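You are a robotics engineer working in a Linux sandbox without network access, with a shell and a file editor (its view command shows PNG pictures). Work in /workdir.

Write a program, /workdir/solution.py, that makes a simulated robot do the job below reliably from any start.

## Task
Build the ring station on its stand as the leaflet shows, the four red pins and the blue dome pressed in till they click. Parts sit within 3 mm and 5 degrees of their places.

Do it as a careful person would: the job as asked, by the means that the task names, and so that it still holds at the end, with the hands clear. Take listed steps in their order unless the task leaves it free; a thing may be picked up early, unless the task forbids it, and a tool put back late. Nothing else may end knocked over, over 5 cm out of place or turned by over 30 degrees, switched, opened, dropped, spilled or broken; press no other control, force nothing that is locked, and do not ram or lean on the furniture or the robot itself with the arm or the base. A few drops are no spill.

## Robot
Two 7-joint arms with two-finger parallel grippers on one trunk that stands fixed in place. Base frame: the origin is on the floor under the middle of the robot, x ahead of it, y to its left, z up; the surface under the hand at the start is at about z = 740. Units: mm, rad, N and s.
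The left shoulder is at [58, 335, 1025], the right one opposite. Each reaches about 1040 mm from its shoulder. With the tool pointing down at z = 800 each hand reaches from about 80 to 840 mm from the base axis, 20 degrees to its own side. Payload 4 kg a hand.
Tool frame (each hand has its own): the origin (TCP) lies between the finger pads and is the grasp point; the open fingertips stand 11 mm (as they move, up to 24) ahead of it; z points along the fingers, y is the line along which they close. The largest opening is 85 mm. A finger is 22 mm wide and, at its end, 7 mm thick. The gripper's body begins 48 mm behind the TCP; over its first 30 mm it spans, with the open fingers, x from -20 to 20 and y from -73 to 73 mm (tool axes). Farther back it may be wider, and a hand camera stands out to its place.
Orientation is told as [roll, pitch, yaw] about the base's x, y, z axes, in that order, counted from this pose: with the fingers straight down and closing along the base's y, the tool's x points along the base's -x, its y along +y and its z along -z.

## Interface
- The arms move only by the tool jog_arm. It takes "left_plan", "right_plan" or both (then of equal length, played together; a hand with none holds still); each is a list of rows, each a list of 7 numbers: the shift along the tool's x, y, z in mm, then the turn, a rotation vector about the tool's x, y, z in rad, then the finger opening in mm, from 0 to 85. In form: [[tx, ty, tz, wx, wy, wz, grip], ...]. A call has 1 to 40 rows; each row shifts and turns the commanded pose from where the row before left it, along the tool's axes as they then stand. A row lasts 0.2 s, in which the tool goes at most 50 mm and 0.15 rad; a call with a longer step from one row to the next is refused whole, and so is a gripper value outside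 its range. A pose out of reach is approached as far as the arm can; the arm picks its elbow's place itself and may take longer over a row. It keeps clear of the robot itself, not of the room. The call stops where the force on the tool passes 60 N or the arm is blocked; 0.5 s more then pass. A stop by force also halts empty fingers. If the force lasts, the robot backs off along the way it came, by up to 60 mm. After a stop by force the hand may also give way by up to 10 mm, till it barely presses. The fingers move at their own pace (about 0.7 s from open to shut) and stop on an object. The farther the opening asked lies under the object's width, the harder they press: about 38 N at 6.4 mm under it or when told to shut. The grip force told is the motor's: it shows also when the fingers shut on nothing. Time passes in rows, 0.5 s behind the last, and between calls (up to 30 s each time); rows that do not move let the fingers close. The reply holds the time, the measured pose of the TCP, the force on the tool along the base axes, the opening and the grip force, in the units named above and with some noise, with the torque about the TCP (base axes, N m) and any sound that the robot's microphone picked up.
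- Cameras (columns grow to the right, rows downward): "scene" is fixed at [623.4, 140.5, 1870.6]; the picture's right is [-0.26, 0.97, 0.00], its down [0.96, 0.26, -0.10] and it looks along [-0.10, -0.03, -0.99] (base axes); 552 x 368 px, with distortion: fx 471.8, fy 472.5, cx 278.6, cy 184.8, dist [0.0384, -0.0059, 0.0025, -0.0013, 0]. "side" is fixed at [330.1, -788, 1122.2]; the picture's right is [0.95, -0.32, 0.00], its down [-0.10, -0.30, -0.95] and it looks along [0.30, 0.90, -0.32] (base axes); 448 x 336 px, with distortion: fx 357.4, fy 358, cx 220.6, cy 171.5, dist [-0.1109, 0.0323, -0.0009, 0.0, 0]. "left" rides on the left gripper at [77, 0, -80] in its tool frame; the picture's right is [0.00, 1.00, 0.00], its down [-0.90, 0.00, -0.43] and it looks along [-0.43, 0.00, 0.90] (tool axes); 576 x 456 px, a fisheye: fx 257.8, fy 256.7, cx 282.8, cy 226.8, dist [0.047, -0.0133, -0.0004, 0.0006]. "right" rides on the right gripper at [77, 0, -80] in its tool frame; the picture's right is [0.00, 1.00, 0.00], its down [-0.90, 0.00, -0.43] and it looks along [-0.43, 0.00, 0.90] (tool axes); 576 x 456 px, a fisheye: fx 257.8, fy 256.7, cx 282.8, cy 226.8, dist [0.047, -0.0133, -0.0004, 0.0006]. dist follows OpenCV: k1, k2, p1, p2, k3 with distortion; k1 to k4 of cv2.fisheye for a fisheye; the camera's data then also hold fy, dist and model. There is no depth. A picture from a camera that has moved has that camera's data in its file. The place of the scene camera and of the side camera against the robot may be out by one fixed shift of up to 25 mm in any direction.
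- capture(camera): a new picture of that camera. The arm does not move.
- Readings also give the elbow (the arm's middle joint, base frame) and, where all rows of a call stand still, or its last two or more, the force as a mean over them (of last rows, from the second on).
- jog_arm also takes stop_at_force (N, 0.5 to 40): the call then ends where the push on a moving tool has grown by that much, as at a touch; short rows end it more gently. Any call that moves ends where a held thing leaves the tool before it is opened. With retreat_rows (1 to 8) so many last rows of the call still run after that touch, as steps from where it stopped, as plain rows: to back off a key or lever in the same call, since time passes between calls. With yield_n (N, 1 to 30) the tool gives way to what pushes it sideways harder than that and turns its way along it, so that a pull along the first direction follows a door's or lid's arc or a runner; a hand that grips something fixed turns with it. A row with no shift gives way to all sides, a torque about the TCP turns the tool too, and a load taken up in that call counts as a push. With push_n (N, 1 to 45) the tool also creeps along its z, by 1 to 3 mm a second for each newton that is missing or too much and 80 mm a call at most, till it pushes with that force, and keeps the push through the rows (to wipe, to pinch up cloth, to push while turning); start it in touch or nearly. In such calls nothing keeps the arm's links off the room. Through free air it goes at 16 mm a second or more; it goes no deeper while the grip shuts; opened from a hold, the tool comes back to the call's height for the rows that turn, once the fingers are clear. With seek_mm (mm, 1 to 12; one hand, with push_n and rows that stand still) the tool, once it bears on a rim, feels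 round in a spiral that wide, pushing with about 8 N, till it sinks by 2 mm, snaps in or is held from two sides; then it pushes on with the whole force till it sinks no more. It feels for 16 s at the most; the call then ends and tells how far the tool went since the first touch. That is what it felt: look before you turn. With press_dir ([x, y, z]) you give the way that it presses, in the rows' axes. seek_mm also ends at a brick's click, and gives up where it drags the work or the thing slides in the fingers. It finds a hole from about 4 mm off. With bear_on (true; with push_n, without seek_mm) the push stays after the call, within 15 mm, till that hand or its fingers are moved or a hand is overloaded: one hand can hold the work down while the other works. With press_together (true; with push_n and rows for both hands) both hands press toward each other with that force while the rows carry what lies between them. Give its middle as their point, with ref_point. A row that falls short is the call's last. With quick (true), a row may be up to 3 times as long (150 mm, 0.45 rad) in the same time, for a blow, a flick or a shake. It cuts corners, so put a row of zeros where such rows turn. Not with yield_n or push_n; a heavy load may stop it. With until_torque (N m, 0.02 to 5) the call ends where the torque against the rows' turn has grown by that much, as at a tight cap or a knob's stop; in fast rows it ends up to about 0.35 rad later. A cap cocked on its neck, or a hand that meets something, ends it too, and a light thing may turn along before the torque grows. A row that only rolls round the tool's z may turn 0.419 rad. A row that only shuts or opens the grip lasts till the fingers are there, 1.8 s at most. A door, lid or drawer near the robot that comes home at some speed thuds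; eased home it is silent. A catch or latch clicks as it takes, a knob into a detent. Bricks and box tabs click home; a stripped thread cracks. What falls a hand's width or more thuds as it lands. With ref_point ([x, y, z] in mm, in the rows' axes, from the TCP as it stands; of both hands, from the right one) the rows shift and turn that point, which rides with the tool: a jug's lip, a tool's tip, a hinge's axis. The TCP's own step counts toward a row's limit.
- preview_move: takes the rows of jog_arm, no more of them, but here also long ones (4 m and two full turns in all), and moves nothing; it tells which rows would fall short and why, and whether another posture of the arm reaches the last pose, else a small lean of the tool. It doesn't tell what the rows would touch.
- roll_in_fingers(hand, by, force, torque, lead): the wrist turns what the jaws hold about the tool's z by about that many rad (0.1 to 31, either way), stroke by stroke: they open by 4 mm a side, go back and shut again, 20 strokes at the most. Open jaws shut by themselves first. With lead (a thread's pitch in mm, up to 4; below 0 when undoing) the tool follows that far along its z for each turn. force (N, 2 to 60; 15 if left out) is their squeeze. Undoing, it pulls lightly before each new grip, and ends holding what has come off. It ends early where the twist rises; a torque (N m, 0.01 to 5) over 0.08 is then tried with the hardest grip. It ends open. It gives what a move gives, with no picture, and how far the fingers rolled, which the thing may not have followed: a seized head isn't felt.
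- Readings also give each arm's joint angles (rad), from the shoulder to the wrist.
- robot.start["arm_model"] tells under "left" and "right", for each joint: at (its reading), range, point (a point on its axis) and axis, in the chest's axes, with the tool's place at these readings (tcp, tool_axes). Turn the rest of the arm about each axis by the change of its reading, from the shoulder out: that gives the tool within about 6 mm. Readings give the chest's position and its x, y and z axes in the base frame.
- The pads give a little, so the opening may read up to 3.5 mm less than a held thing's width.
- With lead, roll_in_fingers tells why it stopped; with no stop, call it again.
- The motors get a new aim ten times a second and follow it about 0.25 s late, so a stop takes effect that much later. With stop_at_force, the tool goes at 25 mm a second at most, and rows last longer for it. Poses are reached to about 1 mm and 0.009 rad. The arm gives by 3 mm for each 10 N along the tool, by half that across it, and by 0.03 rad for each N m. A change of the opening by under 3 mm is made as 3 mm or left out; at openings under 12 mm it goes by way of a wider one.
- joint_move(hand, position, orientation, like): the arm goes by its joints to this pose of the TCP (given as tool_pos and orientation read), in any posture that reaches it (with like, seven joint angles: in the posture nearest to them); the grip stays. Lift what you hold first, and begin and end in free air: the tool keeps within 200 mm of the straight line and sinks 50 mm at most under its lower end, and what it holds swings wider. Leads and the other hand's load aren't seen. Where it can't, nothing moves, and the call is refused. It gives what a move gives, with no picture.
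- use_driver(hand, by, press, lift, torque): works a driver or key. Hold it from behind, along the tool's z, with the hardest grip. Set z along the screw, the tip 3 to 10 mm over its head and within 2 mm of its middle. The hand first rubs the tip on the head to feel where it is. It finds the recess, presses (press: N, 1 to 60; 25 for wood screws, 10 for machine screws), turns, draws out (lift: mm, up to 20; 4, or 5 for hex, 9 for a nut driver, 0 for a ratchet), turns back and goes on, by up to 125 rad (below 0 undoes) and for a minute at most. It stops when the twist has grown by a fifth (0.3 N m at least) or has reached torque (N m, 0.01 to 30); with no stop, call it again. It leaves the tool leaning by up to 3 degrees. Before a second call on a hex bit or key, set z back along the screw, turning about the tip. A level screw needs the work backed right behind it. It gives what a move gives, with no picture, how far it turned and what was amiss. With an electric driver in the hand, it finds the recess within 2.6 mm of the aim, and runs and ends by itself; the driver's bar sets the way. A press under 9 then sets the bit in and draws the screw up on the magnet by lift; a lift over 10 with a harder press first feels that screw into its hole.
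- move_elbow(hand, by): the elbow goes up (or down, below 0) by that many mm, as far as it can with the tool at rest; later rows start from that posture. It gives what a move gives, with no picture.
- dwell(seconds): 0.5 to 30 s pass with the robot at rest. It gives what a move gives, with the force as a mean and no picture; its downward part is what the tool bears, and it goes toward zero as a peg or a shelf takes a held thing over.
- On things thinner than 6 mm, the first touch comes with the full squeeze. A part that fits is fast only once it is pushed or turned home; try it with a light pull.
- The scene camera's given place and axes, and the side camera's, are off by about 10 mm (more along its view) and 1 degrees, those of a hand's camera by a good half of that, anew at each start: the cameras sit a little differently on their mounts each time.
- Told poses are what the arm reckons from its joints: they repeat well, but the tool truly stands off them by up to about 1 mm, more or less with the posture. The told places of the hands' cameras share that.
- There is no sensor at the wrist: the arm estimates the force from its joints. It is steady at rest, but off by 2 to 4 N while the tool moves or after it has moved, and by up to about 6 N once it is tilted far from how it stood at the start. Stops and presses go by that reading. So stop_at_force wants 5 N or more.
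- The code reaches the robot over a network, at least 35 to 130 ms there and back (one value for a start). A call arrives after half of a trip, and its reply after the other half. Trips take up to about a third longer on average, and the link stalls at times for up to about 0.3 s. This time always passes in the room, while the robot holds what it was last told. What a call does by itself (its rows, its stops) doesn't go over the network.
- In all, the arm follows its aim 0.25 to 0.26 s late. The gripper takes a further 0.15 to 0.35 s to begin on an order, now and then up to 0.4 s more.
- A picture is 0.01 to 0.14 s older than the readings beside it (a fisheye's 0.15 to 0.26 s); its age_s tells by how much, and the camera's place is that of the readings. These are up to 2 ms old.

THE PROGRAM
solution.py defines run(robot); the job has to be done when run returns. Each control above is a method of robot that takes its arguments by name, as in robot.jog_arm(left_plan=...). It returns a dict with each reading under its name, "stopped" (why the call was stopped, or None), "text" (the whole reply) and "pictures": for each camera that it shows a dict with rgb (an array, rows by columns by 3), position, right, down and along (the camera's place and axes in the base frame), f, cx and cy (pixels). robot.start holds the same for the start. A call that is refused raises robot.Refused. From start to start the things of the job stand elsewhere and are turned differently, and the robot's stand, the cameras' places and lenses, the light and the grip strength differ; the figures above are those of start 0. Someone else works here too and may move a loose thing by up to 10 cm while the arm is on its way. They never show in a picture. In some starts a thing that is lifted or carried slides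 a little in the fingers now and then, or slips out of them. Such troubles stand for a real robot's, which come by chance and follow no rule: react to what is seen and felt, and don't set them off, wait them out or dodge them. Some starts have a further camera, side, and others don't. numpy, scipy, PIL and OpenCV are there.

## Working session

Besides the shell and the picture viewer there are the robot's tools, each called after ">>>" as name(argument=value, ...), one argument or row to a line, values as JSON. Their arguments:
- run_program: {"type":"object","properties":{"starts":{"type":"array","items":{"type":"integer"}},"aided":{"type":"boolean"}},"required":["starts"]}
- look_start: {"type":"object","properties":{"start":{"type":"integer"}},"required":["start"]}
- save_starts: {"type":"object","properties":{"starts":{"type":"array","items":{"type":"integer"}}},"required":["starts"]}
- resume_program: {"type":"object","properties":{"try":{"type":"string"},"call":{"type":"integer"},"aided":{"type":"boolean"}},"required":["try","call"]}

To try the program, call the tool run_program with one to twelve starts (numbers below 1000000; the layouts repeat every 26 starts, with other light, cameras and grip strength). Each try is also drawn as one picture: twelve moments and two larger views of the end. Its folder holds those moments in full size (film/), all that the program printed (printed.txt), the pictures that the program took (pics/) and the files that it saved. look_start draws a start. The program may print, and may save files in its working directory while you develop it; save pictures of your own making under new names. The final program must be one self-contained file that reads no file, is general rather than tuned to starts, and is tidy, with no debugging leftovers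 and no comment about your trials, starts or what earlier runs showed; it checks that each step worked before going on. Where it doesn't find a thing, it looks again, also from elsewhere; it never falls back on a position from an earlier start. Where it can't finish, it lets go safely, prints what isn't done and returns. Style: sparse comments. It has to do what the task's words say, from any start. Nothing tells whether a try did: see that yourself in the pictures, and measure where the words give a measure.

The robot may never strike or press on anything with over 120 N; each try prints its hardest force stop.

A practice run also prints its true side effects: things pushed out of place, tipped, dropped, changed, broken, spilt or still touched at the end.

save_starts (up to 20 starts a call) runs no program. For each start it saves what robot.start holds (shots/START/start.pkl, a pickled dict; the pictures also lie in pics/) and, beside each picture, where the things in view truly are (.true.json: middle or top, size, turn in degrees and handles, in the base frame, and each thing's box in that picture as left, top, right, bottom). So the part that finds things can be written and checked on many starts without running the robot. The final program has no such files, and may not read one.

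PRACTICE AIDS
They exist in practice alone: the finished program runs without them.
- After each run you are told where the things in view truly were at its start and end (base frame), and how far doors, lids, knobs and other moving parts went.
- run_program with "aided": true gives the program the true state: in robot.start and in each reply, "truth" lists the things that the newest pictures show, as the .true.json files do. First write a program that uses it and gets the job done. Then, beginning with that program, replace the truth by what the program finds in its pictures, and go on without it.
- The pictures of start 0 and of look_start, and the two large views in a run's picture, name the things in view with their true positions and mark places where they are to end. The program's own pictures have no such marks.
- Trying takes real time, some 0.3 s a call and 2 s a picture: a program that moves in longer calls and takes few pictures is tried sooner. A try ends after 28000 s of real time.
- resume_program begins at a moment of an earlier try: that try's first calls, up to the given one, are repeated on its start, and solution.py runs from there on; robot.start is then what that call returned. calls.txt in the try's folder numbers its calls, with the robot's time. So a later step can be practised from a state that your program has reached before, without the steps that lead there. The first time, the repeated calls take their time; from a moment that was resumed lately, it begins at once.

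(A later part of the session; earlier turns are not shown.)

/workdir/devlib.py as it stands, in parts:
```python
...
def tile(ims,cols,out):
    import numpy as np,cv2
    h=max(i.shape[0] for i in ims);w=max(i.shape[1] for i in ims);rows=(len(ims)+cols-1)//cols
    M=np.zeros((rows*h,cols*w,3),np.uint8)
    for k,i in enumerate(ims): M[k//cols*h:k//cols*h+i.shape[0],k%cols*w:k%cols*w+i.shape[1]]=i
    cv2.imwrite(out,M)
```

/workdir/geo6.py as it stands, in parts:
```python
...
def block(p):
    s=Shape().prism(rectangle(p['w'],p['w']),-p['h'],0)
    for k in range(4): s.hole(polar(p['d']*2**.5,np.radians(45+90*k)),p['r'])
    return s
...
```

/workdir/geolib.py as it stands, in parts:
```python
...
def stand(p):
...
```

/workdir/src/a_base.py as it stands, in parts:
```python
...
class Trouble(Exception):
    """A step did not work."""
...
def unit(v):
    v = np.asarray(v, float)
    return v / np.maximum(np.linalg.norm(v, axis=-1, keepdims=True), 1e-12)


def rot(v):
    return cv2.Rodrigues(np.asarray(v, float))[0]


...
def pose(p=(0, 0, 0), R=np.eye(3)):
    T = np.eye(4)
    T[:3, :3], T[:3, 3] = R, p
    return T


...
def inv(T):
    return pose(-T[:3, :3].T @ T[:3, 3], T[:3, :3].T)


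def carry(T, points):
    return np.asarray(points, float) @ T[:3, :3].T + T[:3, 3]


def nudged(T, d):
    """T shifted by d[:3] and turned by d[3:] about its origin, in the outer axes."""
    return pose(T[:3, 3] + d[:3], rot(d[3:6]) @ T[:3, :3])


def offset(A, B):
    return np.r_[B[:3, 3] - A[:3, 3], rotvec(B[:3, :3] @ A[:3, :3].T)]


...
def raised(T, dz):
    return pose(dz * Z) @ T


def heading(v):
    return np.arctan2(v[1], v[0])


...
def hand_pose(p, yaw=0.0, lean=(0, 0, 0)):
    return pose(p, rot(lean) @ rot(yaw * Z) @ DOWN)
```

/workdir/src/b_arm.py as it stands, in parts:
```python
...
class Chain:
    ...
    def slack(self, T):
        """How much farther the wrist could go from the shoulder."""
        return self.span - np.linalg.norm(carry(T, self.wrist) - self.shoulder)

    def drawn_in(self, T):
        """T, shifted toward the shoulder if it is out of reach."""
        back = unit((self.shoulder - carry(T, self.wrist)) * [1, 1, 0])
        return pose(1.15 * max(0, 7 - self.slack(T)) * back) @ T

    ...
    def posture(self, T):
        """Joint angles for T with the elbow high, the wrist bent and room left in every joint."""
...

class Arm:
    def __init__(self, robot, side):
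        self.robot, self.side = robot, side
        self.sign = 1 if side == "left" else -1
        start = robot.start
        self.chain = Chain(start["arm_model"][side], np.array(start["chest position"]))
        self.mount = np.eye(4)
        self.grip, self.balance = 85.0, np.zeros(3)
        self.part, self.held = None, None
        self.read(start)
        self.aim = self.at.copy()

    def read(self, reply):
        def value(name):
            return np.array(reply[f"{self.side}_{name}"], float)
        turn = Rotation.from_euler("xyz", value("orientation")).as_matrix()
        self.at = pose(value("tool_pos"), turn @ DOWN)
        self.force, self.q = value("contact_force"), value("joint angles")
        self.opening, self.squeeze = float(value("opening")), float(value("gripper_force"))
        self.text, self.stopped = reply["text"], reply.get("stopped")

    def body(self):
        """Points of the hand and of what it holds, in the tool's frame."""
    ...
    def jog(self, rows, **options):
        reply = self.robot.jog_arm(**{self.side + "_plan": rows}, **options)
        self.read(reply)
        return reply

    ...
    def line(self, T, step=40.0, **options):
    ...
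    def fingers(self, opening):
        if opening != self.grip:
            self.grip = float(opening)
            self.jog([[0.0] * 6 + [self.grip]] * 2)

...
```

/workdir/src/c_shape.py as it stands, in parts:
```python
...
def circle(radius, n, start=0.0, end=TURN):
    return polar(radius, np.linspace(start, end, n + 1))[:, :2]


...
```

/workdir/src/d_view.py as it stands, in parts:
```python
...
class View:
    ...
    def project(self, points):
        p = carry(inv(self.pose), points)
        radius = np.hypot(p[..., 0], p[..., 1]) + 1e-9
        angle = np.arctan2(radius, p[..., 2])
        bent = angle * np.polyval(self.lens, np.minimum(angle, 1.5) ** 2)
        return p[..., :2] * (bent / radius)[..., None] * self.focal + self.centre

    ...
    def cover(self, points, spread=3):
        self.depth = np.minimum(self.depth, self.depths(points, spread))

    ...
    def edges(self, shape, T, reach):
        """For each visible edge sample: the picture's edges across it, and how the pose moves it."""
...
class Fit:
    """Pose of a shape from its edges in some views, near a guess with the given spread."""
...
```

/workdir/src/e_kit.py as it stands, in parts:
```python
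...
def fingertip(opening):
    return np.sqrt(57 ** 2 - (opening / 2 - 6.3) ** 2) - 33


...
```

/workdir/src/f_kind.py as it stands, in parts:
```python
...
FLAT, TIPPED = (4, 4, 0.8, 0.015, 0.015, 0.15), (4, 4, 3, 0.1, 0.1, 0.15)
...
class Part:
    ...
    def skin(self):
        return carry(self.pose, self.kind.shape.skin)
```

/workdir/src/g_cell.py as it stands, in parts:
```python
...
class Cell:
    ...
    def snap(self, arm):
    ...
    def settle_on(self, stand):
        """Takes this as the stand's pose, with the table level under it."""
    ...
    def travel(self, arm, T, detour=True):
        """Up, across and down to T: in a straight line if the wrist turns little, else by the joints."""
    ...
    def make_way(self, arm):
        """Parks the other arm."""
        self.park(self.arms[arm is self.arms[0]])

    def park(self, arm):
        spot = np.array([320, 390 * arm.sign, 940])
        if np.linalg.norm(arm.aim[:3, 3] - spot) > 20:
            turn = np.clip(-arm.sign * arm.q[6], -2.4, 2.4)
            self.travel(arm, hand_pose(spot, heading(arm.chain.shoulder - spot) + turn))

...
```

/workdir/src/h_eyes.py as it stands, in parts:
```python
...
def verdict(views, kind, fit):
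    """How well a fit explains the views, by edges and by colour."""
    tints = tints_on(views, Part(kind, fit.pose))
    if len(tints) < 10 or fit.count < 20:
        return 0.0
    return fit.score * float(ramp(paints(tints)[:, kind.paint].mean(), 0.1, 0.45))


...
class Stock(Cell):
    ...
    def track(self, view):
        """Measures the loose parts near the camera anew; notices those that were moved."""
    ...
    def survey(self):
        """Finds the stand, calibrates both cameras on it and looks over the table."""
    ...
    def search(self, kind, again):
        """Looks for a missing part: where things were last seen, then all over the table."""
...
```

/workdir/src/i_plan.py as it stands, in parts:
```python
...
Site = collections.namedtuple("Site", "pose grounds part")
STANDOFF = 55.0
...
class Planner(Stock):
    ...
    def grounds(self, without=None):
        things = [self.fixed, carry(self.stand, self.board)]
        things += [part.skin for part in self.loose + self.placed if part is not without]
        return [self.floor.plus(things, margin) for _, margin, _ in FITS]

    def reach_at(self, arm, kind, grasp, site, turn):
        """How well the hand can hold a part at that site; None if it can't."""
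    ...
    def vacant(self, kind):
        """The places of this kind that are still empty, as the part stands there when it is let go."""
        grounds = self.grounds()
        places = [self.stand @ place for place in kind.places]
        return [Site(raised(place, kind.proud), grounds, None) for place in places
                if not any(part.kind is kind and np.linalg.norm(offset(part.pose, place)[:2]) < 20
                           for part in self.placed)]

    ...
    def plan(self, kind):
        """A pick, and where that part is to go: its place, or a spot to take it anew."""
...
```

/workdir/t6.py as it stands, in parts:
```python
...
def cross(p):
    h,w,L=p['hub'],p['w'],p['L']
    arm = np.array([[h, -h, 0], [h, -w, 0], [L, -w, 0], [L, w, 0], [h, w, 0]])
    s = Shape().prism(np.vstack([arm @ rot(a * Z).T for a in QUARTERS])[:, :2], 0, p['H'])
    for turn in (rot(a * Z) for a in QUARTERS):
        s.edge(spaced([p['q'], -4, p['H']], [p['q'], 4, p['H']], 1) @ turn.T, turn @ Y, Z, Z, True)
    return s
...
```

```bash
cd /workdir && cat > src/j_work.py <<'EOF'
# ---------------------------------------------------------------- handling

# How far a held part may be from where it was gripped, along and about the tool's axes.
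GRIPPED, SLID = (1.5, 0.5, 1.0, 0.015, 0.04, 0.015), (6, 0.8, 5, 0.03, 0.25, 0.08)
PRESS = 32


def in_hand(view, kind, held):
    """Fit of a held part; it may have slid in the fingers."""
    axes, guess = view.tool[:3, :3], view.tool @ held
    pads = view.tool @ pose(16 * Z)
    moves = np.block([[axes, np.cross(axes.T, guess[:3, 3] - pads[:3, 3]).T], [np.zeros((3, 3)), axes]])
    tight, wide = (np.linalg.inv(moves @ np.diag(np.square(spread)) @ moves.T) for spread in (GRIPPED, SLID))
    fit = Fit([view], kind.shape, guess, tight, (6, 4, 3))
    starts = [pads @ pose([x, 0, z], rot(pitch * Y)) @ inv(pads) @ guess
              for x, z, pitch in itertools.product((0, -5, 5), (0, 5), (0, -0.2, 0.2))]
    slid = max((Fit([view], kind.shape, guess, wide, (8, 5, 3), start) for start in starts), key=lambda fit: fit.score)
    log(' hand', fit.score, fit.count, offset(held, inv(view.tool) @ fit.pose) * [1, 1, 1, 100, 100, 100], 'slid', slid.score, offset(held, inv(view.tool) @ slid.pose) * [1, 1, 1, 100, 100, 100], v=2)  # DEV
    return slid if slid.score > fit.score + 0.06 else fit


class Builder(Planner):
    def feel(self, arm, T, force=8, step=1.5):
        """Goes slowly to T, but not against that force; returns by how much it fell short."""
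        arm.line(T, step, stop_at_force=force)
        log(' feel', force, offset(arm.at, T)[:3], arm.force, arm.stopped, 'click' in arm.text, v=2)  # DEV
        return np.linalg.norm(offset(arm.aim, T)[:3])

    def take(self, pick):
        arm, part, kind = pick.arm, pick.site.part, pick.site.part.kind
        self.make_way(arm)
        arm.fingers(pick.opening)
        self.travel(arm, pick.tool @ pose(-STANDOFF * Z))
        before = part.pose  # DEV
        view = self.snap(arm)
        self.track(view)
        keep('pick', view, [(kind.shape, part.pose)])  # DEV
        pick = self.reach_at(arm, kind, pick.grasp, Site(part.pose, self.grounds(part), part), pick.turn)
        if part not in self.loose or not pick:
            raise Trouble(f"the {kind.name} does not lie as expected")
        arm.fingers(pick.opening)
        if not arm.line(pick.tool @ pose(-22 * Z)) or self.feel(arm, pick.tool, step=2) > 2:
            arm.line(pick.tool @ pose(-STANDOFF * Z))
            raise Trouble(f"the fingers met something at the {kind.name}")
        arm.fingers(0)
        log(' took', offset(before, part.pose)[:3], 'opening', arm.opening, arm.squeeze, arm.force, v=2)  # DEV
        least = 1 if pick.grasp.makeshift else pick.grasp.width - 5
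        if not least < arm.opening < pick.grasp.width + 2.5:
            self.let_go(arm, pick.opening)
            raise Trouble(f"the fingers did not get hold of the {kind.name}")
        self.loose.remove(part)
        arm.part, arm.held = part, inv(arm.at) @ part.pose @ pick.turn
        arm.held[1, 3] = inv(pick.grasp.pose)[1, 3]

    def let_go(self, arm, opening):
        arm.fingers(opening)
        arm.part = None
        arm.line(arm.chain.drawn_in(raised(arm.aim, 40)))

    def sight(self, arm):
        """Takes a picture and measures from it how the part sits in the hand."""
        view, kind = self.snap(arm), arm.part.kind
        fit = in_hand(view, kind, arm.held)
        keep('hand', view, [(kind.shape, fit.pose)])  # DEV
        if verdict([view], kind, fit) < 0.3:
            raise Trouble(f"the {kind.name} is not in the hand as expected")
        arm.held = inv(view.tool) @ fit.pose
        view.cover(carry(fit.pose, kind.shape.skin))
        return view

    def stand_in(self, view):
        """The stand's pose as this view shows it."""
        for part in self.placed:
            view.cover(part.skin)
        fit = Fit([view], self.shape, self.stand, (1.5, 1.5, 1, 0.005, 0.005, 0.01), (6, 4, 3))
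        log(' stand', fit.score, fit.count, offset(self.stand, fit.pose) * [1, 1, 1, 100, 100, 100], v=2)  # DEV
        keep(None, view, [(self.shape, fit.pose)])  # DEV
        return fit.pose

    def line_up(self, arm, place, height):
        """Brings the held part over its place by sight; returns the aim at which it would be home."""
        for step in range(5):
            view = self.sight(arm)
            home = self.stand_in(view) @ place @ inv(arm.held)
            miss = offset(view.tool @ arm.held, home @ arm.held)
            home = nudged(arm.aim, offset(view.tool, home))
            log(' miss', miss * [1, 1, 1, 100, 100, 100], v=2)  # DEV
            near = step and np.linalg.norm(miss[:2]) < 0.7 and np.linalg.norm(miss[3:]) < 0.02
            if not arm.line(raised(home, height + (2.5 if near else 5 + step % 2 * 3)), 10):
                raise Trouble(f"could not bring the {arm.part.kind.name} over its place")
            if near:
                break
        return home

    def install(self, end):
        arm, part, kind = end.arm, end.arm.part, end.arm.part.kind
        seat = raised(end.site.pose, -kind.proud) @ end.turn
        place = inv(self.stand) @ seat
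        self.travel(arm, raised(seat @ inv(arm.held), kind.entry + 14))
        for attempt in range(3):
            home = self.line_up(arm, place, kind.entry)
            short = self.feel(arm, raised(home, kind.proud - 1))
            if short > 3.5:
                short = self.seek(arm, raised(home, kind.proud - 1))
            if short < 3.5:
                break
            arm.line(raised(home, kind.entry + 10), 5)
        else:
            raise Trouble(f"the {kind.name} did not go onto its place")
        self.let_go(arm, end.opening)
        part.pose = seat
        self.placed.append(part)
        self.inspect(arm, part)
        if kind.clicks:
            self.press(arm, part)
            self.inspect(arm, part)

    def seek(self, arm, T):
        """Feels round for the way in."""
        down = (-arm.aim[2, :3]).tolist()
        arm.jog([[0.0] * 6 + [arm.grip]] * 3, push_n=12, seek_mm=3, press_dir=down)
        arm.aim = arm.at.copy()
        log(' seek', offset(arm.at, T)[:3], arm.text[:400])  # DEV
        return arm.at[2, 3] - T[2, 3]

    def inspect(self, arm, part):
        view = self.snap(arm)
        others = [other for other in self.placed if other is not part]
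        for other in others:
            view.cover(other.skin)
        fit = Fit([view], part.kind.shape, part.pose, (1, 1, 5, 0.03, 0.03, 0.03), (10, 6, 3))
        keep('placed', view, [(part.kind.shape, fit.pose)])  # DEV
        seat = self.stand_in(view) @ inv(self.stand) @ part.pose
        log(' placed', fit.score, verdict([view], part.kind, fit), offset(seat, fit.pose) * [1, 1, 1, 100, 100, 100], v=1)  # DEV

    def press(self, arm, part):
        """Presses on the part's top with the shut fingertips."""
        top = np.r_[part.pose[:2, 3], part.skin[:, 2].max()]
        away = unit((top - arm.chain.shoulder) * [1, 1, 0])
        for lean in (0, 0.15, 0.3, 0.45):
            T = hand_pose(top, heading(-away), lean * np.cross(away, Z)) @ pose([10 * (lean > 0), 0, -fingertip(0)])
            if arm.chain.posture(raised(T, 30)) is not None and arm.chain.slack(T) > 20:
                break
        arm.fingers(0)
        self.travel(arm, raised(T, part.kind.proud + 8))
        self.feel(arm, raised(T, -PRESS * 0.3 - 6), PRESS, 1.2)
        log(' press', lean, offset(T, arm.at)[:3], arm.force, [l for l in arm.text.splitlines() if 'click' in l], v=1)  # DEV
        arm.line(raised(T, 30))

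    def set_down(self, end, makeshift):
        arm, part = end.arm, end.arm.part
        lying = end.site.pose @ end.turn
        self.travel(arm, raised(lying @ inv(arm.held), 20))
        if not makeshift:
            self.sight(arm)
            arm.line(raised(lying @ inv(arm.held), 10))
        self.feel(arm, raised(lying @ inv(arm.held), -0.5))
        self.let_go(arm, end.opening + 4)
        if makeshift:
            self.gone.append(lying[:3, 3])
        else:
            part.pose, part.spread = lying, FLAT
            self.loose.append(part)
        self.track(self.snap(arm))

    def add(self, kind):
        """One move toward having all parts of this kind in place."""
        if not any(part.kind is kind for part in self.loose):
            self.search(kind, 0)
        pick, end = self.plan(kind)
        self.take(pick)
        if end.site.pose[2, 3] > self.stand[2, 3] + 10:
            self.install(end)
        else:
            self.set_down(end, pick.grasp.makeshift)

    def build(self):
        self.survey()
        for kind in self.kinds:
            while self.vacant(kind):
                self.add(kind)
        for arm in self.arms:
            self.park(arm)


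def run(robot):
    try:
        Builder(robot).build()
    except Trouble as why:
        print("not done:", why)
EOF
cat > src/dev.py <<'EOF'
VERBOSE, LOGFILE, SHOTS = 1, open('log.txt', 'w'), []  # DEV
def log(*a, v=0):  # DEV
    a = [np.round(x, 2).tolist() if isinstance(x, (np.ndarray, float, np.floating)) else x for x in a]  # DEV
    print('%.0f' % Arm.clock, *a, file=LOGFILE, flush=True)  # DEV
def keep(tag, view, items):  # DEV
    if tag:  # DEV
        im = (255 * (np.clip(view.rgb, 0, 255) / 255) ** 0.7).astype(np.uint8)[..., ::-1]  # DEV
        SHOTS.append(['k%03d_%s_%.0f.jpg' % (len(SHOTS), tag, Arm.clock), cv2.resize(im, None, fx=2, fy=2, interpolation=cv2.INTER_CUBIC)])  # DEV
    name, im = SHOTS[-1]  # DEV
    for shape, T in items:  # DEV
        e = view.edges(shape, T, 3)  # DEV
        for p, h in zip((view.project(carry(T, e[4])) + .5) * 2 - .5, (e[2] * np.exp(-.5 * (e[1] / .9) ** 2)).max(1)) if e else []:  # DEV
            cv2.circle(im, (int(p[0] * 16), int(p[1] * 16)), 10, (0, 255, 0) if h > .4 else (255, 0, 255), -1, cv2.LINE_AA, 4)  # DEV
    cv2.imwrite(name, im, [1, 90])  # DEV
    if len(SHOTS) > 1: SHOTS[-2][1] = None  # DEV
EOF
python - <<'EOF'
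def sub(f,a,b):
    s=open(f).read();assert s.count(a)==1,(f,a,s.count(a));open(f,'w').write(s.replace(a,b))
sub('src/b_arm.py','''        self.text, self.stopped = reply["text"], reply.get("stopped")
''','''        self.text, self.stopped = reply["text"], reply.get("stopped")
        Arm.clock = reply.get("t", 0)  # DEV
''')
sub('src/b_arm.py','''class Arm:
''','''class Arm:
    clock = 0  # DEV
''')
sub('src/b_arm.py','''        self.mount = np.eye(4)
''','''        self.mount, self.stand = np.eye(4), None
''')
sub('src/g_cell.py','''        """Parks the other arm."""
        self.park(self.arms[arm is self.arms[0]])
''','''        """Parks the other arm, and goes by the stand's pose as this one measured it."""
        self.park(self.arms[arm is self.arms[0]])
        if arm.stand is not None:
            self.settle_on(arm.stand)
''')
EOF
cat > build.sh <<'EOF'
cd /workdir && cat src/a_base.py src/dev.py src/b_arm.py src/c_shape.py src/d_view.py src/e_kit.py src/f_kind.py src/g_cell.py src/h_eyes.py src/i_plan.py src/j_work.py > solution.py && python -m py_compile solution.py && python -m pyflakes solution.py 2>/dev/null; wc -l solution.py
EOF
sh build.sh
```

```text
1386 solution.py
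```

>>> run_program(
  starts=[1,6],
)

```text
start 1: the program ran to its end; ended at 192 s after 111 calls; force stops 0; side effects: none; picture: runs/013_start1/film.png
truly, at the start (base frame, mm): grey curved beam middle [499.0, 20.0, 753.0], turned 179.0 degrees; white curved beam middle [508.0, -260.0, 754.0], turned 164.0 degrees; grey curved beam middle [508.0, 124.0, 751.0], turned 73.0 degrees; white curved beam middle [485.0, -120.0, 747.0], turned -110.0 degrees; grey curved beam middle [682.0, 348.0, 755.0], turned 87.0 degrees; white curved beam middle [763.0, -521.0, 747.0], turned -176.0 degrees; grey curved beam middle [756.0, 185.0, 755.0], turned -179.0 degrees; white curved beam middle [889.0, -345.0, 747.0], turned 88.0 degrees; spoke cross middle [805.0, 337.0, 756.0], turned -111.0 degrees; striped drum middle [630.0, 158.0, 762.0], turned -120.0 degrees; red pin middle [640.0, -366.0, 756.0], turned -53.0 degrees; red pin middle [536.0, -354.0, 756.0], turned -17.0 degrees; red pin middle [578.0, -386.0, 756.0], turned -17.0 degrees; red pin middle [586.0, -464.0, 753.0], turned -57.0 degrees; blue dome middle [645.0, -320.0, 760.0], turned -76.0 degrees; ring stand middle [673.0, -50.0, 788.0], turned -90.0 degrees
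truly, at the end (base frame, mm): grey curved beam middle [624.0, -2.0, 787.0], turned 45.0 degrees; white curved beam middle [508.0, -260.0, 754.0], turned 164.0 degrees; grey curved beam middle [508.0, 124.0, 751.0], turned 74.0 degrees; white curved beam middle [485.0, -120.0, 747.0], turned -110.0 degrees; grey curved beam middle [676.0, 394.0, 760.0], turned 111.0 degrees; white curved beam middle [763.0, -521.0, 747.0], turned -176.0 degrees; grey curved beam middle [624.0, -100.0, 787.0], turned 135.0 degrees; white curved beam middle [889.0, -345.0, 747.0], turned 88.0 degrees; spoke cross middle [805.0, 337.0, 756.0], turned -111.0 degrees; striped drum middle [630.0, 158.0, 762.0], turned -120.0 degrees; red pin middle [640.0, -366.0, 756.0], turned -53.0 degrees; red pin middle [536.0, -354.0, 756.0], turned -17.0 degrees; red pin middle [578.0, -386.0, 756.0], turned -17.0 degrees; red pin middle [586.0, -464.0, 753.0], turned -57.0 degrees; blue dome middle [645.0, -320.0, 760.0], turned -76.0 degrees; ring stand middle [673.0, -51.0, 788.0], turned -90.0 degrees
not done: a move was stopped: stopped in row 2 (left hand): the held thing left the tool; the commanded pose is now the measured one

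start 6: the program ran to its end; ended at 443 s after 264 calls; force stops 0; side effects: ring pin2 is still touched; picture: runs/013_start6/film.png
truly, at the start (base frame, mm): grey curved beam middle [486.0, 311.0, 755.0], turned -2.0 degrees; white curved beam middle [608.0, -365.0, 756.0], turned 85.0 degrees; grey curved beam middle [456.0, 113.0, 751.0], turned 64.0 degrees; white curved beam middle [414.0, -116.0, 747.0], turned -111.0 degrees; grey curved beam middle [635.0, 225.0, 755.0], turned -103.0 degrees; white curved beam middle [667.0, -143.0, 756.0], turned -89.0 degrees; grey curved beam middle [731.0, 243.0, 755.0], turned -93.0 degrees; white curved beam middle [851.0, -241.0, 747.0], turned -178.0 degrees; spoke cross middle [699.0, 505.0, 753.0], turned -149.0 degrees; striped drum middle [543.0, 464.0, 762.0], turned 93.0 degrees; red pin middle [670.0, -361.0, 756.0], turned 41.0 degrees; red pin middle [825.0, -411.0, 747.0], turned -35.0 degrees; red pin middle [530.0, -187.0, 756.0], turned -156.0 degrees; red pin middle [744.0, -376.0, 756.0], turned -104.0 degrees; blue dome middle [540.0, -279.0, 760.0], turned -110.0 degrees; ring stand middle [623.0, 50.0, 788.0], turned -90.0 degrees
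truly, at the end (base frame, mm): grey curved beam middle [674.0, 95.0, 787.0], turned -46.0 degrees; white curved beam middle [554.0, 48.0, 801.0], turned 89.0 degrees; grey curved beam middle [576.0, 97.0, 787.0], turned 44.0 degrees; white curved beam middle [623.0, -22.0, 801.0], turned 179.0 degrees; grey curved beam middle [574.0, -1.0, 787.0], turned 134.0 degrees; white curved beam middle [625.0, 117.0, 801.0], turned -1.0 degrees; grey curved beam middle [672.0, -2.0, 787.0], turned -136.0 degrees; white curved beam middle [693.0, 46.0, 801.0], turned -91.0 degrees; spoke cross middle [699.0, 505.0, 753.0], turned -149.0 degrees; striped drum middle [543.0, 464.0, 762.0], turned 93.0 degrees; red pin middle [670.0, -359.0, 756.0], turned 97.0 degrees; red pin middle [825.0, -411.0, 747.0], turned -35.0 degrees; red pin middle [528.0, -185.0, 832.0], turned 146.0 degrees; red pin middle [742.0, -377.0, 756.0], turned -163.0 degrees; blue dome middle [540.0, -279.0, 760.0], turned -110.0 degrees; project board middle [628.0, 50.0, 762.0], turned -90.0 degrees
not done: move refused: it found no way there; nothing moved
```

```bash
cd /workdir && ls runs/013_start6 | head -8; grep -v found runs/013_start6/log.txt | cut -c1-230; echo; grep -v found runs/013_start1/log.txt | cut -c1-230 | tail -22
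```

```text
calls.txt
film
film.png
k000_pick_123.jpg
k001_hand_133.jpg
k002_hand_136.jpg
k003_placed_145.jpg
k004_pick_155.jpg
113 plan grey beam left cost 0.05 g 1 from [485.17, 321.92, 773.13] [-0.01, -0.01, -1.0] 28.9 to [678.4, 107.1, 805.48] [0.0, 0.0, -1.0]
128  feel 8 [-0.33, 0.32, 0.25] [-0.2, 0.9, 3.9] None False
129  took [-0.39, -1.01, -1.75] opening 16.3 29.1 [-0.2, 1.0, 4.5]
133  hand 0.66 151 [0.45, 0.05, -1.35, 0.62, -0.01, 1.16] slid 0.7 [0.68, -0.01, -1.95, 1.51, 0.06, 1.07]
133  stand 0.69 1044 [-0.29, -0.59, 0.28, -0.03, 0.4, -0.06]
133  miss [0.29, -0.26, -42.21, -0.54, 0.99, 0.79]
136  hand 0.7 150 [-0.09, -0.02, -0.33, 0.44, 0.01, -0.3] slid 0.69 [-0.05, -0.07, -0.47, 0.99, 0.09, -0.32]
136  stand 0.67 1063 [0.05, -0.58, 0.5, -0.14, 0.16, -0.05]
136  miss [-0.09, 0.24, -31.99, -0.01, -0.11, -0.3]
142  feel 8 [0.18, -0.32, 0.37] [-0.4, -1.4, 3.2] None False
145  stand 0.67 1050 [-0.06, -0.59, 0.13, -0.06, 0.28, -0.07]
145  placed 0.56 0.56 [-0.16, 0.42, -1.42, 0.44, 0.94, -1.02]
145 plan grey beam left cost 0.23 g 0 from [644.92, 224.6, 773.18] [-0.03, -0.0, -1.0] 28.9 to [566.49, -5.95, 805.48] [0.0, 0.0, -1.0]
159  feel 8 [-0.21, -0.45, -0.1] [-0.6, 0.3, 3.2] None False
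160  took [-0.83, -1.24, 0.09] opening 16.3 29.5 [-0.1, -0.4, 3.4]
170  hand 0.66 151 [-0.15, -0.03, -0.13, -0.75, -0.69, -0.56] slid 0.67 [-0.22, 0.03, -0.07, -1.78, -1.15, -0.71]
170  stand 0.7 840 [-0.25, 0.53, -0.37, 0.32, 0.23, -0.08]
170  miss [0.53, 0.03, -41.1, 0.64, -1.21, -1.14]
172  hand 0.67 149 [0.79, -0.09, -0.58, -0.28, 0.09, -0.4] slid 0.69 [0.92, 0.02, -0.71, -0.66, 0.48, -0.51]
172  stand 0.68 857 [-0.65, 0.38, -0.2, 0.17, 0.25, -0.1]
172  miss [-0.42, 0.77, -32.09, 0.29, 0.44, 0.19]
174  hand 0.68 150 [-0.11, 0.08, 0.26, -0.11, 0.1, -0.14] slid 0.71 [-0.22, 0.11, 0.52, -0.44, -0.06, -0.26]
174  stand 0.67 857 [-0.24, 0.67, -0.21, 0.19, 0.28, -0.06]
174  miss [-0.71, -0.23, -34.85, -0.23, -0.14, 0.1]
176  hand 0.71 151 [-0.77, 0.09, 0.49, -0.49, -0.44, 0.4] slid 0.72 [-0.89, 0.12, 0.82, -0.83, -0.61, 0.24]
176  stand 0.66 860 [-0.16, 0.41, -0.15, 0.19, 0.27, -0.03]
176  miss [1.27, -0.46, -31.67, -0.19, -0.79, 0.49]
178  hand 0.7 151 [0.14, -0.03, -0.09, -0.05, -0.04, -0.08] slid 0.7 [0.15, -0.03, -0.13, -0.12, -0.03, -0.06]
178  stand 0.68 850 [-0.43, 0.43, -0.3, 0.23, 0.25, -0.08]
178  miss [-0.28, -0.21, -34.69, 0.5, -0.31, -0.48]
184  feel 8 [-0.24, -0.63, -0.3] [0.3, -2.5, 4.8] None False
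188  stand 0.67 851 [-0.23, 0.04, -0.27, 0.36, 0.28, 0.26]
188  placed 0.6 0.6 [0.2, -0.53, 0.1, -0.78, -0.3, 0.78]
188 plan grey beam right cost 0.14 g 1 from [443.6, 117.08, 767.84] [0.17, 0.01, -0.99] 28.9 to [565.92, 106.53, 805.48] [0.0, 0.0, -1.0]
203  feel 8 [-0.58, 0.57, 0.03] [0.1, 0.6, 1.2] None False
205  took [1.87, -0.78, -1.26] opening 16.3 29.8 [-0.1, 0.9, 3.4]
209  hand 0.63 144 [-0.98, 0.12, -0.39, 0.48, -0.5, 0.62] slid 0.65 [-1.05, 0.03, -0.35, 1.25, -0.57, 0.71]
209  stand 0.64 851 [0.27, -0.67, 0.19, -0.04, -0.02, 0.34]
209  miss [0.21, 0.06, -39.89, 0.07, -0.83, 0.81]
211  hand 0.67 145 [0.15, -0.07, -0.2, 0.58, 0.21, 0.03] slid 0.66 [0.19, -0.13, -0.27, 1.07, 0.26, 0.09]
211  stand 0.61 832 [0.24, -0.45, 0.17, 0.06, 0.01, 0.23]
211  miss [-0.01, 0.06, -32.22, -0.92, -0.48, -0.14]
217  feel 8 [-1.11, 0.82, -0.05] [-1.2, 0.6, 4.5] None False
220  stand 0.63 865 [-0.12, -0.27, -0.14, -0.07, -0.01, 0.36]
220  placed 0.65 0.65 [1.17, -0.05, -0.49, -0.92, 0.61, -1.18]
220 plan grey beam left cost 1.45 g 4 from [740.84, 239.44, 775.69] [0.01, 0.29, -0.96] 29.26 to [676.64, -9.29, 808.55] [0.21, 0.21, -0.96]
238  feel 8 [-0.12, 0.24, 0.03] [-0.1, -1.2, 1.3] None False
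240  took [-0.55, -0.49, 0.12] opening 16.3 29.8 [0.2, -1.1, 1.1]
244  hand 0.63 124 [-0.34, -0.35, 0.18, 0.83, -1.97, 0.45] slid 0.66 [-0.49, -0.55, 0.36, 2.41, -2.28, 1.04]
244  stand 0.7 506 [-0.26, -0.59, -0.26, -0.02, 0.14, 0.24]
244  miss [1.03, -0.6, -40.86, 0.42, -1.71, 0.31]
246  hand 0.64 120 [0.02, -0.09, -0.04, 0.39, -0.28, 0.18] slid 0.65 [0.07, -0.2, -0.08, 1.13, -0.42, 0.43]
246  stand 0.7 493 [-0.13, -0.37, -0.22, -0.04, 0.19, 0.27]
246  miss [0.16, -0.07, -31.79, 0.26, -0.91, 0.42]
249  feel 8 [-0.21, -0.7, -25.04] [0.8, 0.1, 1.1] stopped in row 7 (left hand): the force on the tool changed by as much as was asked; the commanded pose now lies on the row's line, as far along as the tool got False
268  seek [2.79, 3.2, 1.66] t: 268.2
left_tool_pos: [674.1, -13.5, 806.2]
left_orientation: [0.028, 0.326, -2.353]
left_contact_force: [4.8, -1.4, 6.8]
left_mean force: [-0.15, 0.22, 8.25]
left_ft_torque: [0.28, -0.01, 0.02]
left_opening: 16.3
left_gripper_force: 30.0
left_joint angles: [0.637, 1.126, -0.028, 0.792, 0.375, 1.176, -1.571]
left_elbow: [368.0, 107.8, 1206.0]
right_tool_pos: [321.1, -389.9, 938.2]
right_orientat
272  stand 0.29 553 [-0.88, 2.72, 0.06, -0.29, 0.01, -0.51]
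272  placed 0.53 0.53 [-0.15, -5.55, -1.41, -0.97, 0.22, 2.02]
272 plan white beam right cost 0.29 g 0 from [424.2, -119.84, 765.1] [0.0, -0.0, -1.0] 28.9 to [622.85, -28.96, 818.4] [0.0, 0.0, -1.0]
284  feel 8 [0.33, 1.13, -0.15] [0.5, 1.3, 0.8] None False
286  took [-0.14, -0.18, -0.25] opening 16.3 30.0 [0.3, 1.5, 0.9]
294  hand 0.86 147 [-0.83, 0.29, -0.25, -0.79, 0.25, -0.17] slid 0.87 [-0.83, 0.39, -0.25, -1.51, 0.3, -0.31]
294  stand 0.63 684 [-0.56, -4.33, -0.12, 0.06, 0.16, -0.32]
294  miss [-0.05, -4.18, -28.38, 0.82, 0.34, -0.87]
296  hand 0.86 148 [-0.05, 0.05, -0.02, -0.62, -0.14, -0.07] slid 0.87 [-0.07, 0.12, -0.02, -1.28, -0.13, -0.16]
296  stand 0.62 694 [-0.63, -4.07, -0.11, -0.04, 0.06, -0.45]
296  miss [-0.04, -0.0, -19.09, 0.74, -0.52, 0.39]
300  feel 8 [-0.27, 0.73, -1.53] [1.6, -0.1, 3.8] None False
304  stand 0.62 745 [-0.47, -4.4, -0.13, -0.07, 0.08, -0.51]
304  placed 0.82 0.82 [0.59, -0.32, 1.27, 2.08, 0.58, -0.91]
304 plan white beam right cost 0.25 g 1 from [598.6, -364.08, 774.57] [0.02, -0.0, -1.0] 28.9 to [544.09, 50.06, 819.18] [0.0, 0.0, -1.0]
318  feel 8 [0.61, 0.19, -0.47] [0.5, 0.0, 0.6] None False
319  took [0.64, -0.62, -0.81] opening 16.7 30.5 [-0.5, 0.6, 0.7]
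325  hand 0.79 141 [-0.07, -0.05, -0.64, 1.27, 0.94, 1.61] slid 0.82 [-0.11, -0.21, -0.71, 3.05, 0.79, 1.79]
325  stand 0.29 596 [-0.2, 2.38, -0.13, 0.1, -0.13, -0.61]
325  miss [-0.33, 3.11, -28.73, -0.75, -1.2, 1.15]
327  hand 0.8 141 [-0.02, -0.1, -0.05, 0.97, -0.03, 0.14] slid 0.83 [-0.07, -0.17, -0.08, 1.95, -0.16, 0.18]
327  stand 0.28 565 [-0.11, 1.48, 0.73, -0.07, 0.48, -0.59]
327  miss [0.11, -0.49, -17.54, -0.37, -0.85, -0.37]
331  feel 8 [-0.34, 0.5, -13.13] [0.0, 1.6, 2.0] stopped in row 8 (right hand): the force on the tool changed by as much as was asked; the commanded pose now lies on the row's line, as far along as the tool got False
339  seek [-0.74, 5.2, 1.07] t: 338.8
left_tool_pos: [312.5, 386.2, 938.2]
left_orientation: [-0.007, 0.007, -1.365]
left_contact_force: [-0.1, -1.7, 0.7]
left_mean force: [-0.05, -1.07, 0.72]
left_ft_torque: [0.33, -0.11, -0.02]
left_opening: 29.6
left_gripper_force: 0.1
left_joint angles: [-0.012, 0.033, 0.211, 2.218, 0.0, 0.899, -1.553]
left_elbow: [75.0, 336.0, 1445.0]
right_tool_pos: [544.1, 46.9, 819.5]
right_orientatio
343  stand 0.69 594 [0.65, -3.05, 0.18, 0.13, 0.06, -1.18]
343  placed 0.81 0.81 [-0.34, 1.07, 1.07, 1.11, -0.13, -0.58]
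343 plan white beam right cost 1.01 g 4 from [848.1, -251.05, 767.31] [0.29, 0.01, -0.96] 29.26 to [702.97, 45.53, 821.35] [0.0, 0.3, -0.96]
355  feel 8 [-0.15, 0.2, -0.02] [0.7, 0.8, 0.6] None False
357  took [-0.31, 0.01, -0.04] opening 16.7 29.9 [0.7, 0.7, 0.7]
366  hand 0.82 114 [-0.34, 0.08, -0.68, -0.46, -0.58, 1.35] slid 0.84 [-0.27, 0.03, -0.94, -0.38, -0.35, 1.61]
366  stand 0.66 500 [0.51, -3.06, 0.01, 0.01, 0.06, -1.09]
366  miss [0.44, -3.84, -28.48, 0.49, 0.14, 0.06]
368  hand 0.84 109 [0.37, -0.12, -0.34, 0.21, -4.0, -0.25] slid 0.86 [0.3, -0.22, -0.32, 0.49, -5.38, -0.21]
368  stand 0.64 514 [0.6, -3.03, 0.16, 0.01, 0.07, -1.0]
368  miss [0.18, 0.08, -19.78, 3.83, -0.53, -0.14]
370  hand 0.83 111 [-0.0, -0.06, -0.01, 0.13, -1.17, -0.04] slid 0.85 [-0.06, -0.13, 0.1, 0.55, -1.67, 0.05]
370  stand 0.64 516 [0.64, -3.01, 0.11, 0.09, 0.03, -1.2]
370  miss [0.11, -0.5, -21.58, 2.01, -0.01, -0.43]
372  hand 0.82 110 [-0.07, 0.02, 0.02, 0.1, -0.25, 0.01] slid 0.83 [-0.09, -0.02, 0.06, 0.44, -0.22, 0.11]
372  stand 0.63 518 [0.43, -3.16, 0.22, 0.12, 0.06, -1.09]
372  miss [0.01, 0.19, -19.24, -0.51, 0.32, 0.52]
376  feel 8 [0.06, -0.08, -1.38] [-0.3, 0.6, 3.7] None False
380  stand 0.65 558 [0.44, -3.22, -0.22, 0.05, 0.04, -1.17]
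380  placed 0.73 0.73 [0.08, 2.34, 3.3, 0.6, -1.77, 2.41]
380 plan white beam right cost 1.02 g 5 from [677.41, -139.06, 775.72] [0.01, -0.28, -0.96] 29.26 to [619.57, 129.26, 821.35] [0.3, -0.0, -0.96]
398  feel 8 [-0.44, -0.02, 0.46] [0.3, 1.1, 0.4] None False
400  took [0.53, -0.15, 0.5] opening 16.3 30.1 [-0.6, 2.1, 0.7]
408  hand 0.79 132 [-0.05, 0.22, -0.64, -0.73, -0.67, -0.52] slid 0.8 [0.2, 0.38, -1.06, -2.02, -0.14, -1.23]
408  stand 0.68 402 [0.26, -2.98, 0.36, -0.17, 0.14, -1.39]
408  miss [1.62, -2.89, -28.32, 0.53, -0.77, -1.5]
410  hand 0.79 131 [-0.12, 0.14, 0.22, -0.98, -0.33, -0.2] slid 0.82 [-0.15, 0.3, 0.36, -2.44, -0.26, -0.64]
410  stand 0.65 402 [0.33, -2.92, 0.41, -0.13, 0.16, -1.34]
410  miss [-0.02, 0.25, -18.94, 1.61, 0.1, -0.48]
414  feel 8 [-0.34, -0.3, -1.61] [-0.2, 0.1, 0.9] None False
417  stand 0.69 491 [0.76, -2.45, 0.41, 0.05, 0.02, -1.51]
417  placed 0.83 0.83 [-0.55, 0.2, -1.5, 0.35, 0.29, 0.66]
417 plan red pin left cost 0.63 g 9 from [543.94, -167.38, 776.82] [-0.33, -0.47, -0.82] 25.75 to [589.46, 134.32, 833.04] [-0.41, -0.71, -0.56]
441  feel 8 [-0.01, 0.07, -0.43] [0.4, 0.7, 2.1] None False
442  took [-2.16, 1.15, 0.01] opening 13.7 29.6 [0.7, 0.5, 1.4]

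132  hand 0.62 150 [-0.07, 0.11, -0.02, -0.76, 0.17, 0.04] slid 0.64 [-0.09, 0.17, -0.04, -1.41, 0.07, 0.0]
132  stand 0.65 1058 [-0.01, 0.23, -0.17, -0.03, -0.1, 0.14]
132  miss [-0.51, -0.24, -32.43, -0.42, -0.64, 0.3]
138  feel 8 [-0.46, -0.27, -0.57] [-2.6, 0.2, 3.9] None False
142  stand 0.66 1055 [-0.21, -0.3, -0.04, -0.03, -0.06, 0.41]
142  placed 0.64 0.64 [0.45, 0.32, -1.14, 0.03, -0.86, -0.27]
142 plan grey beam left cost 0.41 g 4 from [752.47, 174.55, 776.77] [0.3, 0.01, -0.95] 29.26 to [613.98, -104.34, 808.66] [0.21, -0.21, -0.96]
157  feel 8 [0.52, -0.28, 0.12] [-1.5, -0.7, -0.1] None False
159  took [-0.81, 0.15, -0.26] opening 16.3 35.6 [-1.3, -0.8, 0.0]
163  hand 0.43 121 [0.32, -0.22, 0.1, 0.08, -0.66, 0.46] slid 0.44 [0.54, -0.21, -0.28, -0.24, -1.92, 1.39]
163  stand 0.81 832 [-0.61, -0.18, -0.35, -0.17, 0.06, 0.44]
163  miss [-0.13, -0.37, -41.4, -1.01, -0.36, 1.01]
165  hand 0.41 122 [0.2, 0.01, 0.06, 0.16, 0.29, -0.22] slid 0.43 [0.72, 0.13, -0.46, 0.05, 1.99, 0.45]
165  stand 0.8 857 [-0.67, -0.15, -0.24, -0.23, 0.05, 0.43]
165  miss [-0.3, 0.52, -31.87, 0.35, 0.46, -0.07]
171  feel 8 [-0.26, 0.07, -1.34] [-2.5, 3.5, 2.8] None False
175  stand 0.79 880 [-0.73, -0.33, -0.11, -0.13, 0.05, 0.6]
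175  placed 0.57 0.57 [-0.41, 0.31, -1.55, 1.28, 1.18, -0.71]
175 plan grey beam left cost 0.59 g 5 from [671.43, 344.3, 776.24] [0.03, 0.28, -0.96] 29.26 to [725.95, 8.13, 808.66] [0.21, -0.21, -0.96]
188  feel 8 [0.02, -0.42, 0.35] [-0.5, 0.5, -1.4] None False
190  took [-0.47, -0.22, -0.67] opening 16.6 35.7 [-0.4, 0.4, -1.4]
191 travel failed left False [0.14, 0.9, 0.05, 1.16, 0.27, 1.11, -1.76] [0.4, 0.97, 0.0, 0.82, -0.12, 1.07, 0.42] stopped in row 2 (left hand): the held thing left the tool; the commanded pose is now the measured one
```

View /workdir/runs/013_start6/film.png

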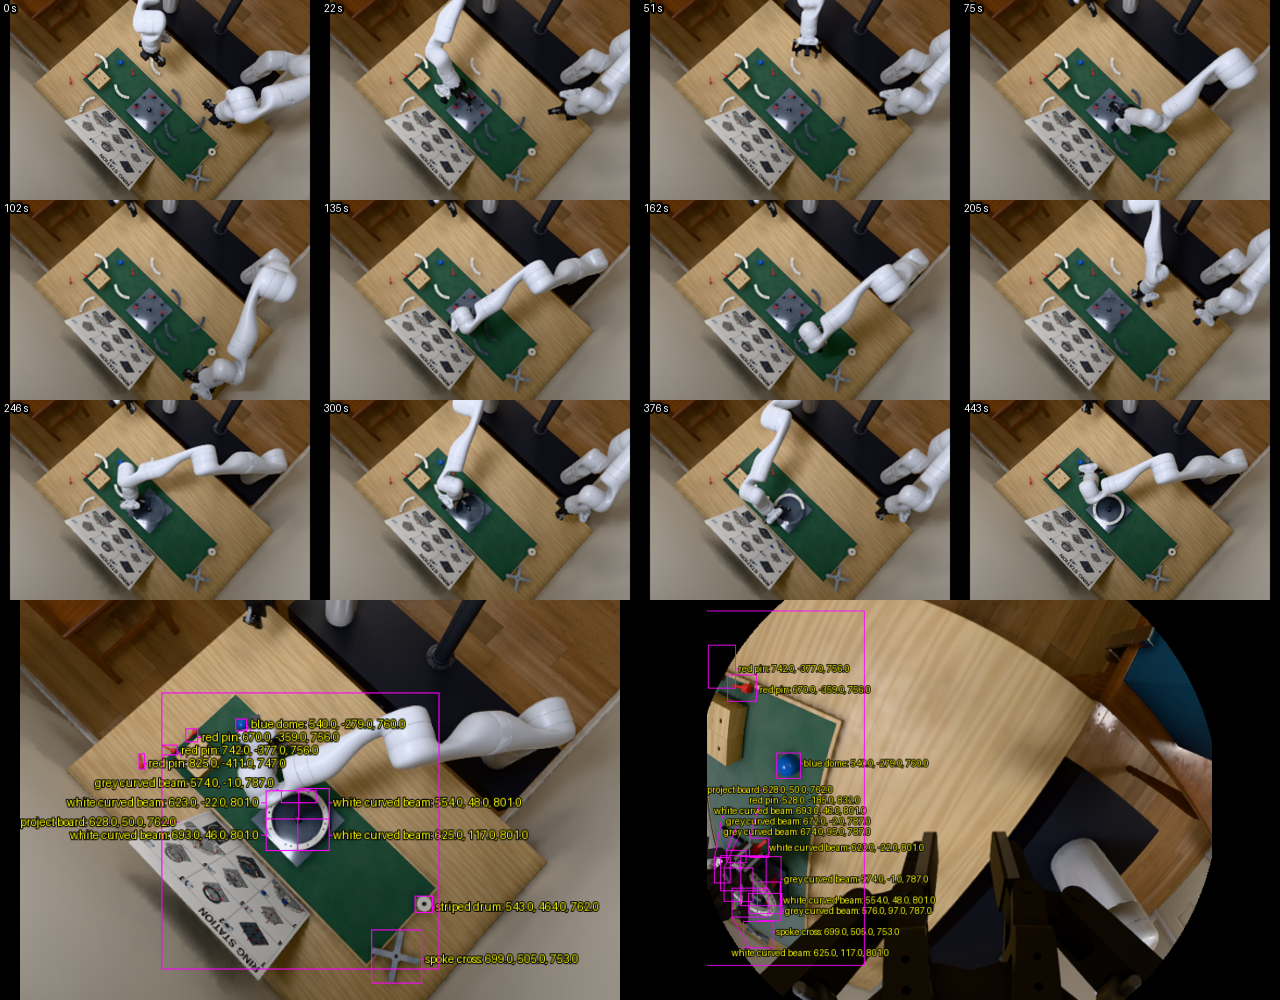

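```bash
cd /workdir && ls runs/013_start6/k* | xargs -n1 basename | tr '\n' ' '; cat > ks.py <<'EOF'
import sys,glob,cv2
from devlib import tile
run=sys.argv[1];ims=[]
for k in sys.argv[2:]:
    f=glob.glob(f'runs/{run}/k{int(k):03d}_*')[0];im=cv2.imread(f)
    im=im[150:850,226:926] if len(sys.argv)>3 else im
    if len(sys.argv)>6: im=cv2.resize(im,None,fx=.7,fy=.7,interpolation=cv2.INTER_AREA)
    cv2.putText(im,f.split('/')[-1][:-4],(5,20),0,.6,(0,255,255),2);ims.append(im)
tile(ims,min(len(ims),2 if len(ims)<5 else 3),'v/a.png')
EOF
python ks.py 013_start6 2 17 21 35
```

```text
k000_pick_123.jpg k001_hand_133.jpg k002_hand_136.jpg k003_placed_145.jpg k004_pick_155.jpg k005_hand_170.jpg k006_hand_172.jpg k007_hand_174.jpg k008_hand_176.jpg k009_hand_178.jpg k010_placed_188.jpg k011_pick_199.jpg k012_hand_209.jpg k013_hand_211.jpg k014_placed_220.jpg k015_pick_235.jpg k016_hand_244.jpg k017_hand_246.jpg k018_placed_272.jpg k019_pick_281.jpg k020_hand_294.jpg k021_hand_296.jpg k022_placed_304.jpg k023_pick_314.jpg k024_hand_325.jpg k025_hand_327.jpg k026_placed_343.jpg k027_pick_352.jpg k028_hand_366.jpg k029_hand_368.jpg k030_hand_370.jpg k031_hand_372.jpg k032_placed_380.jpg k033_pick_393.jpg k034_hand_408.jpg k035_hand_410.jpg k036_placed_417.jpg k037_pick_437.jpg 
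```

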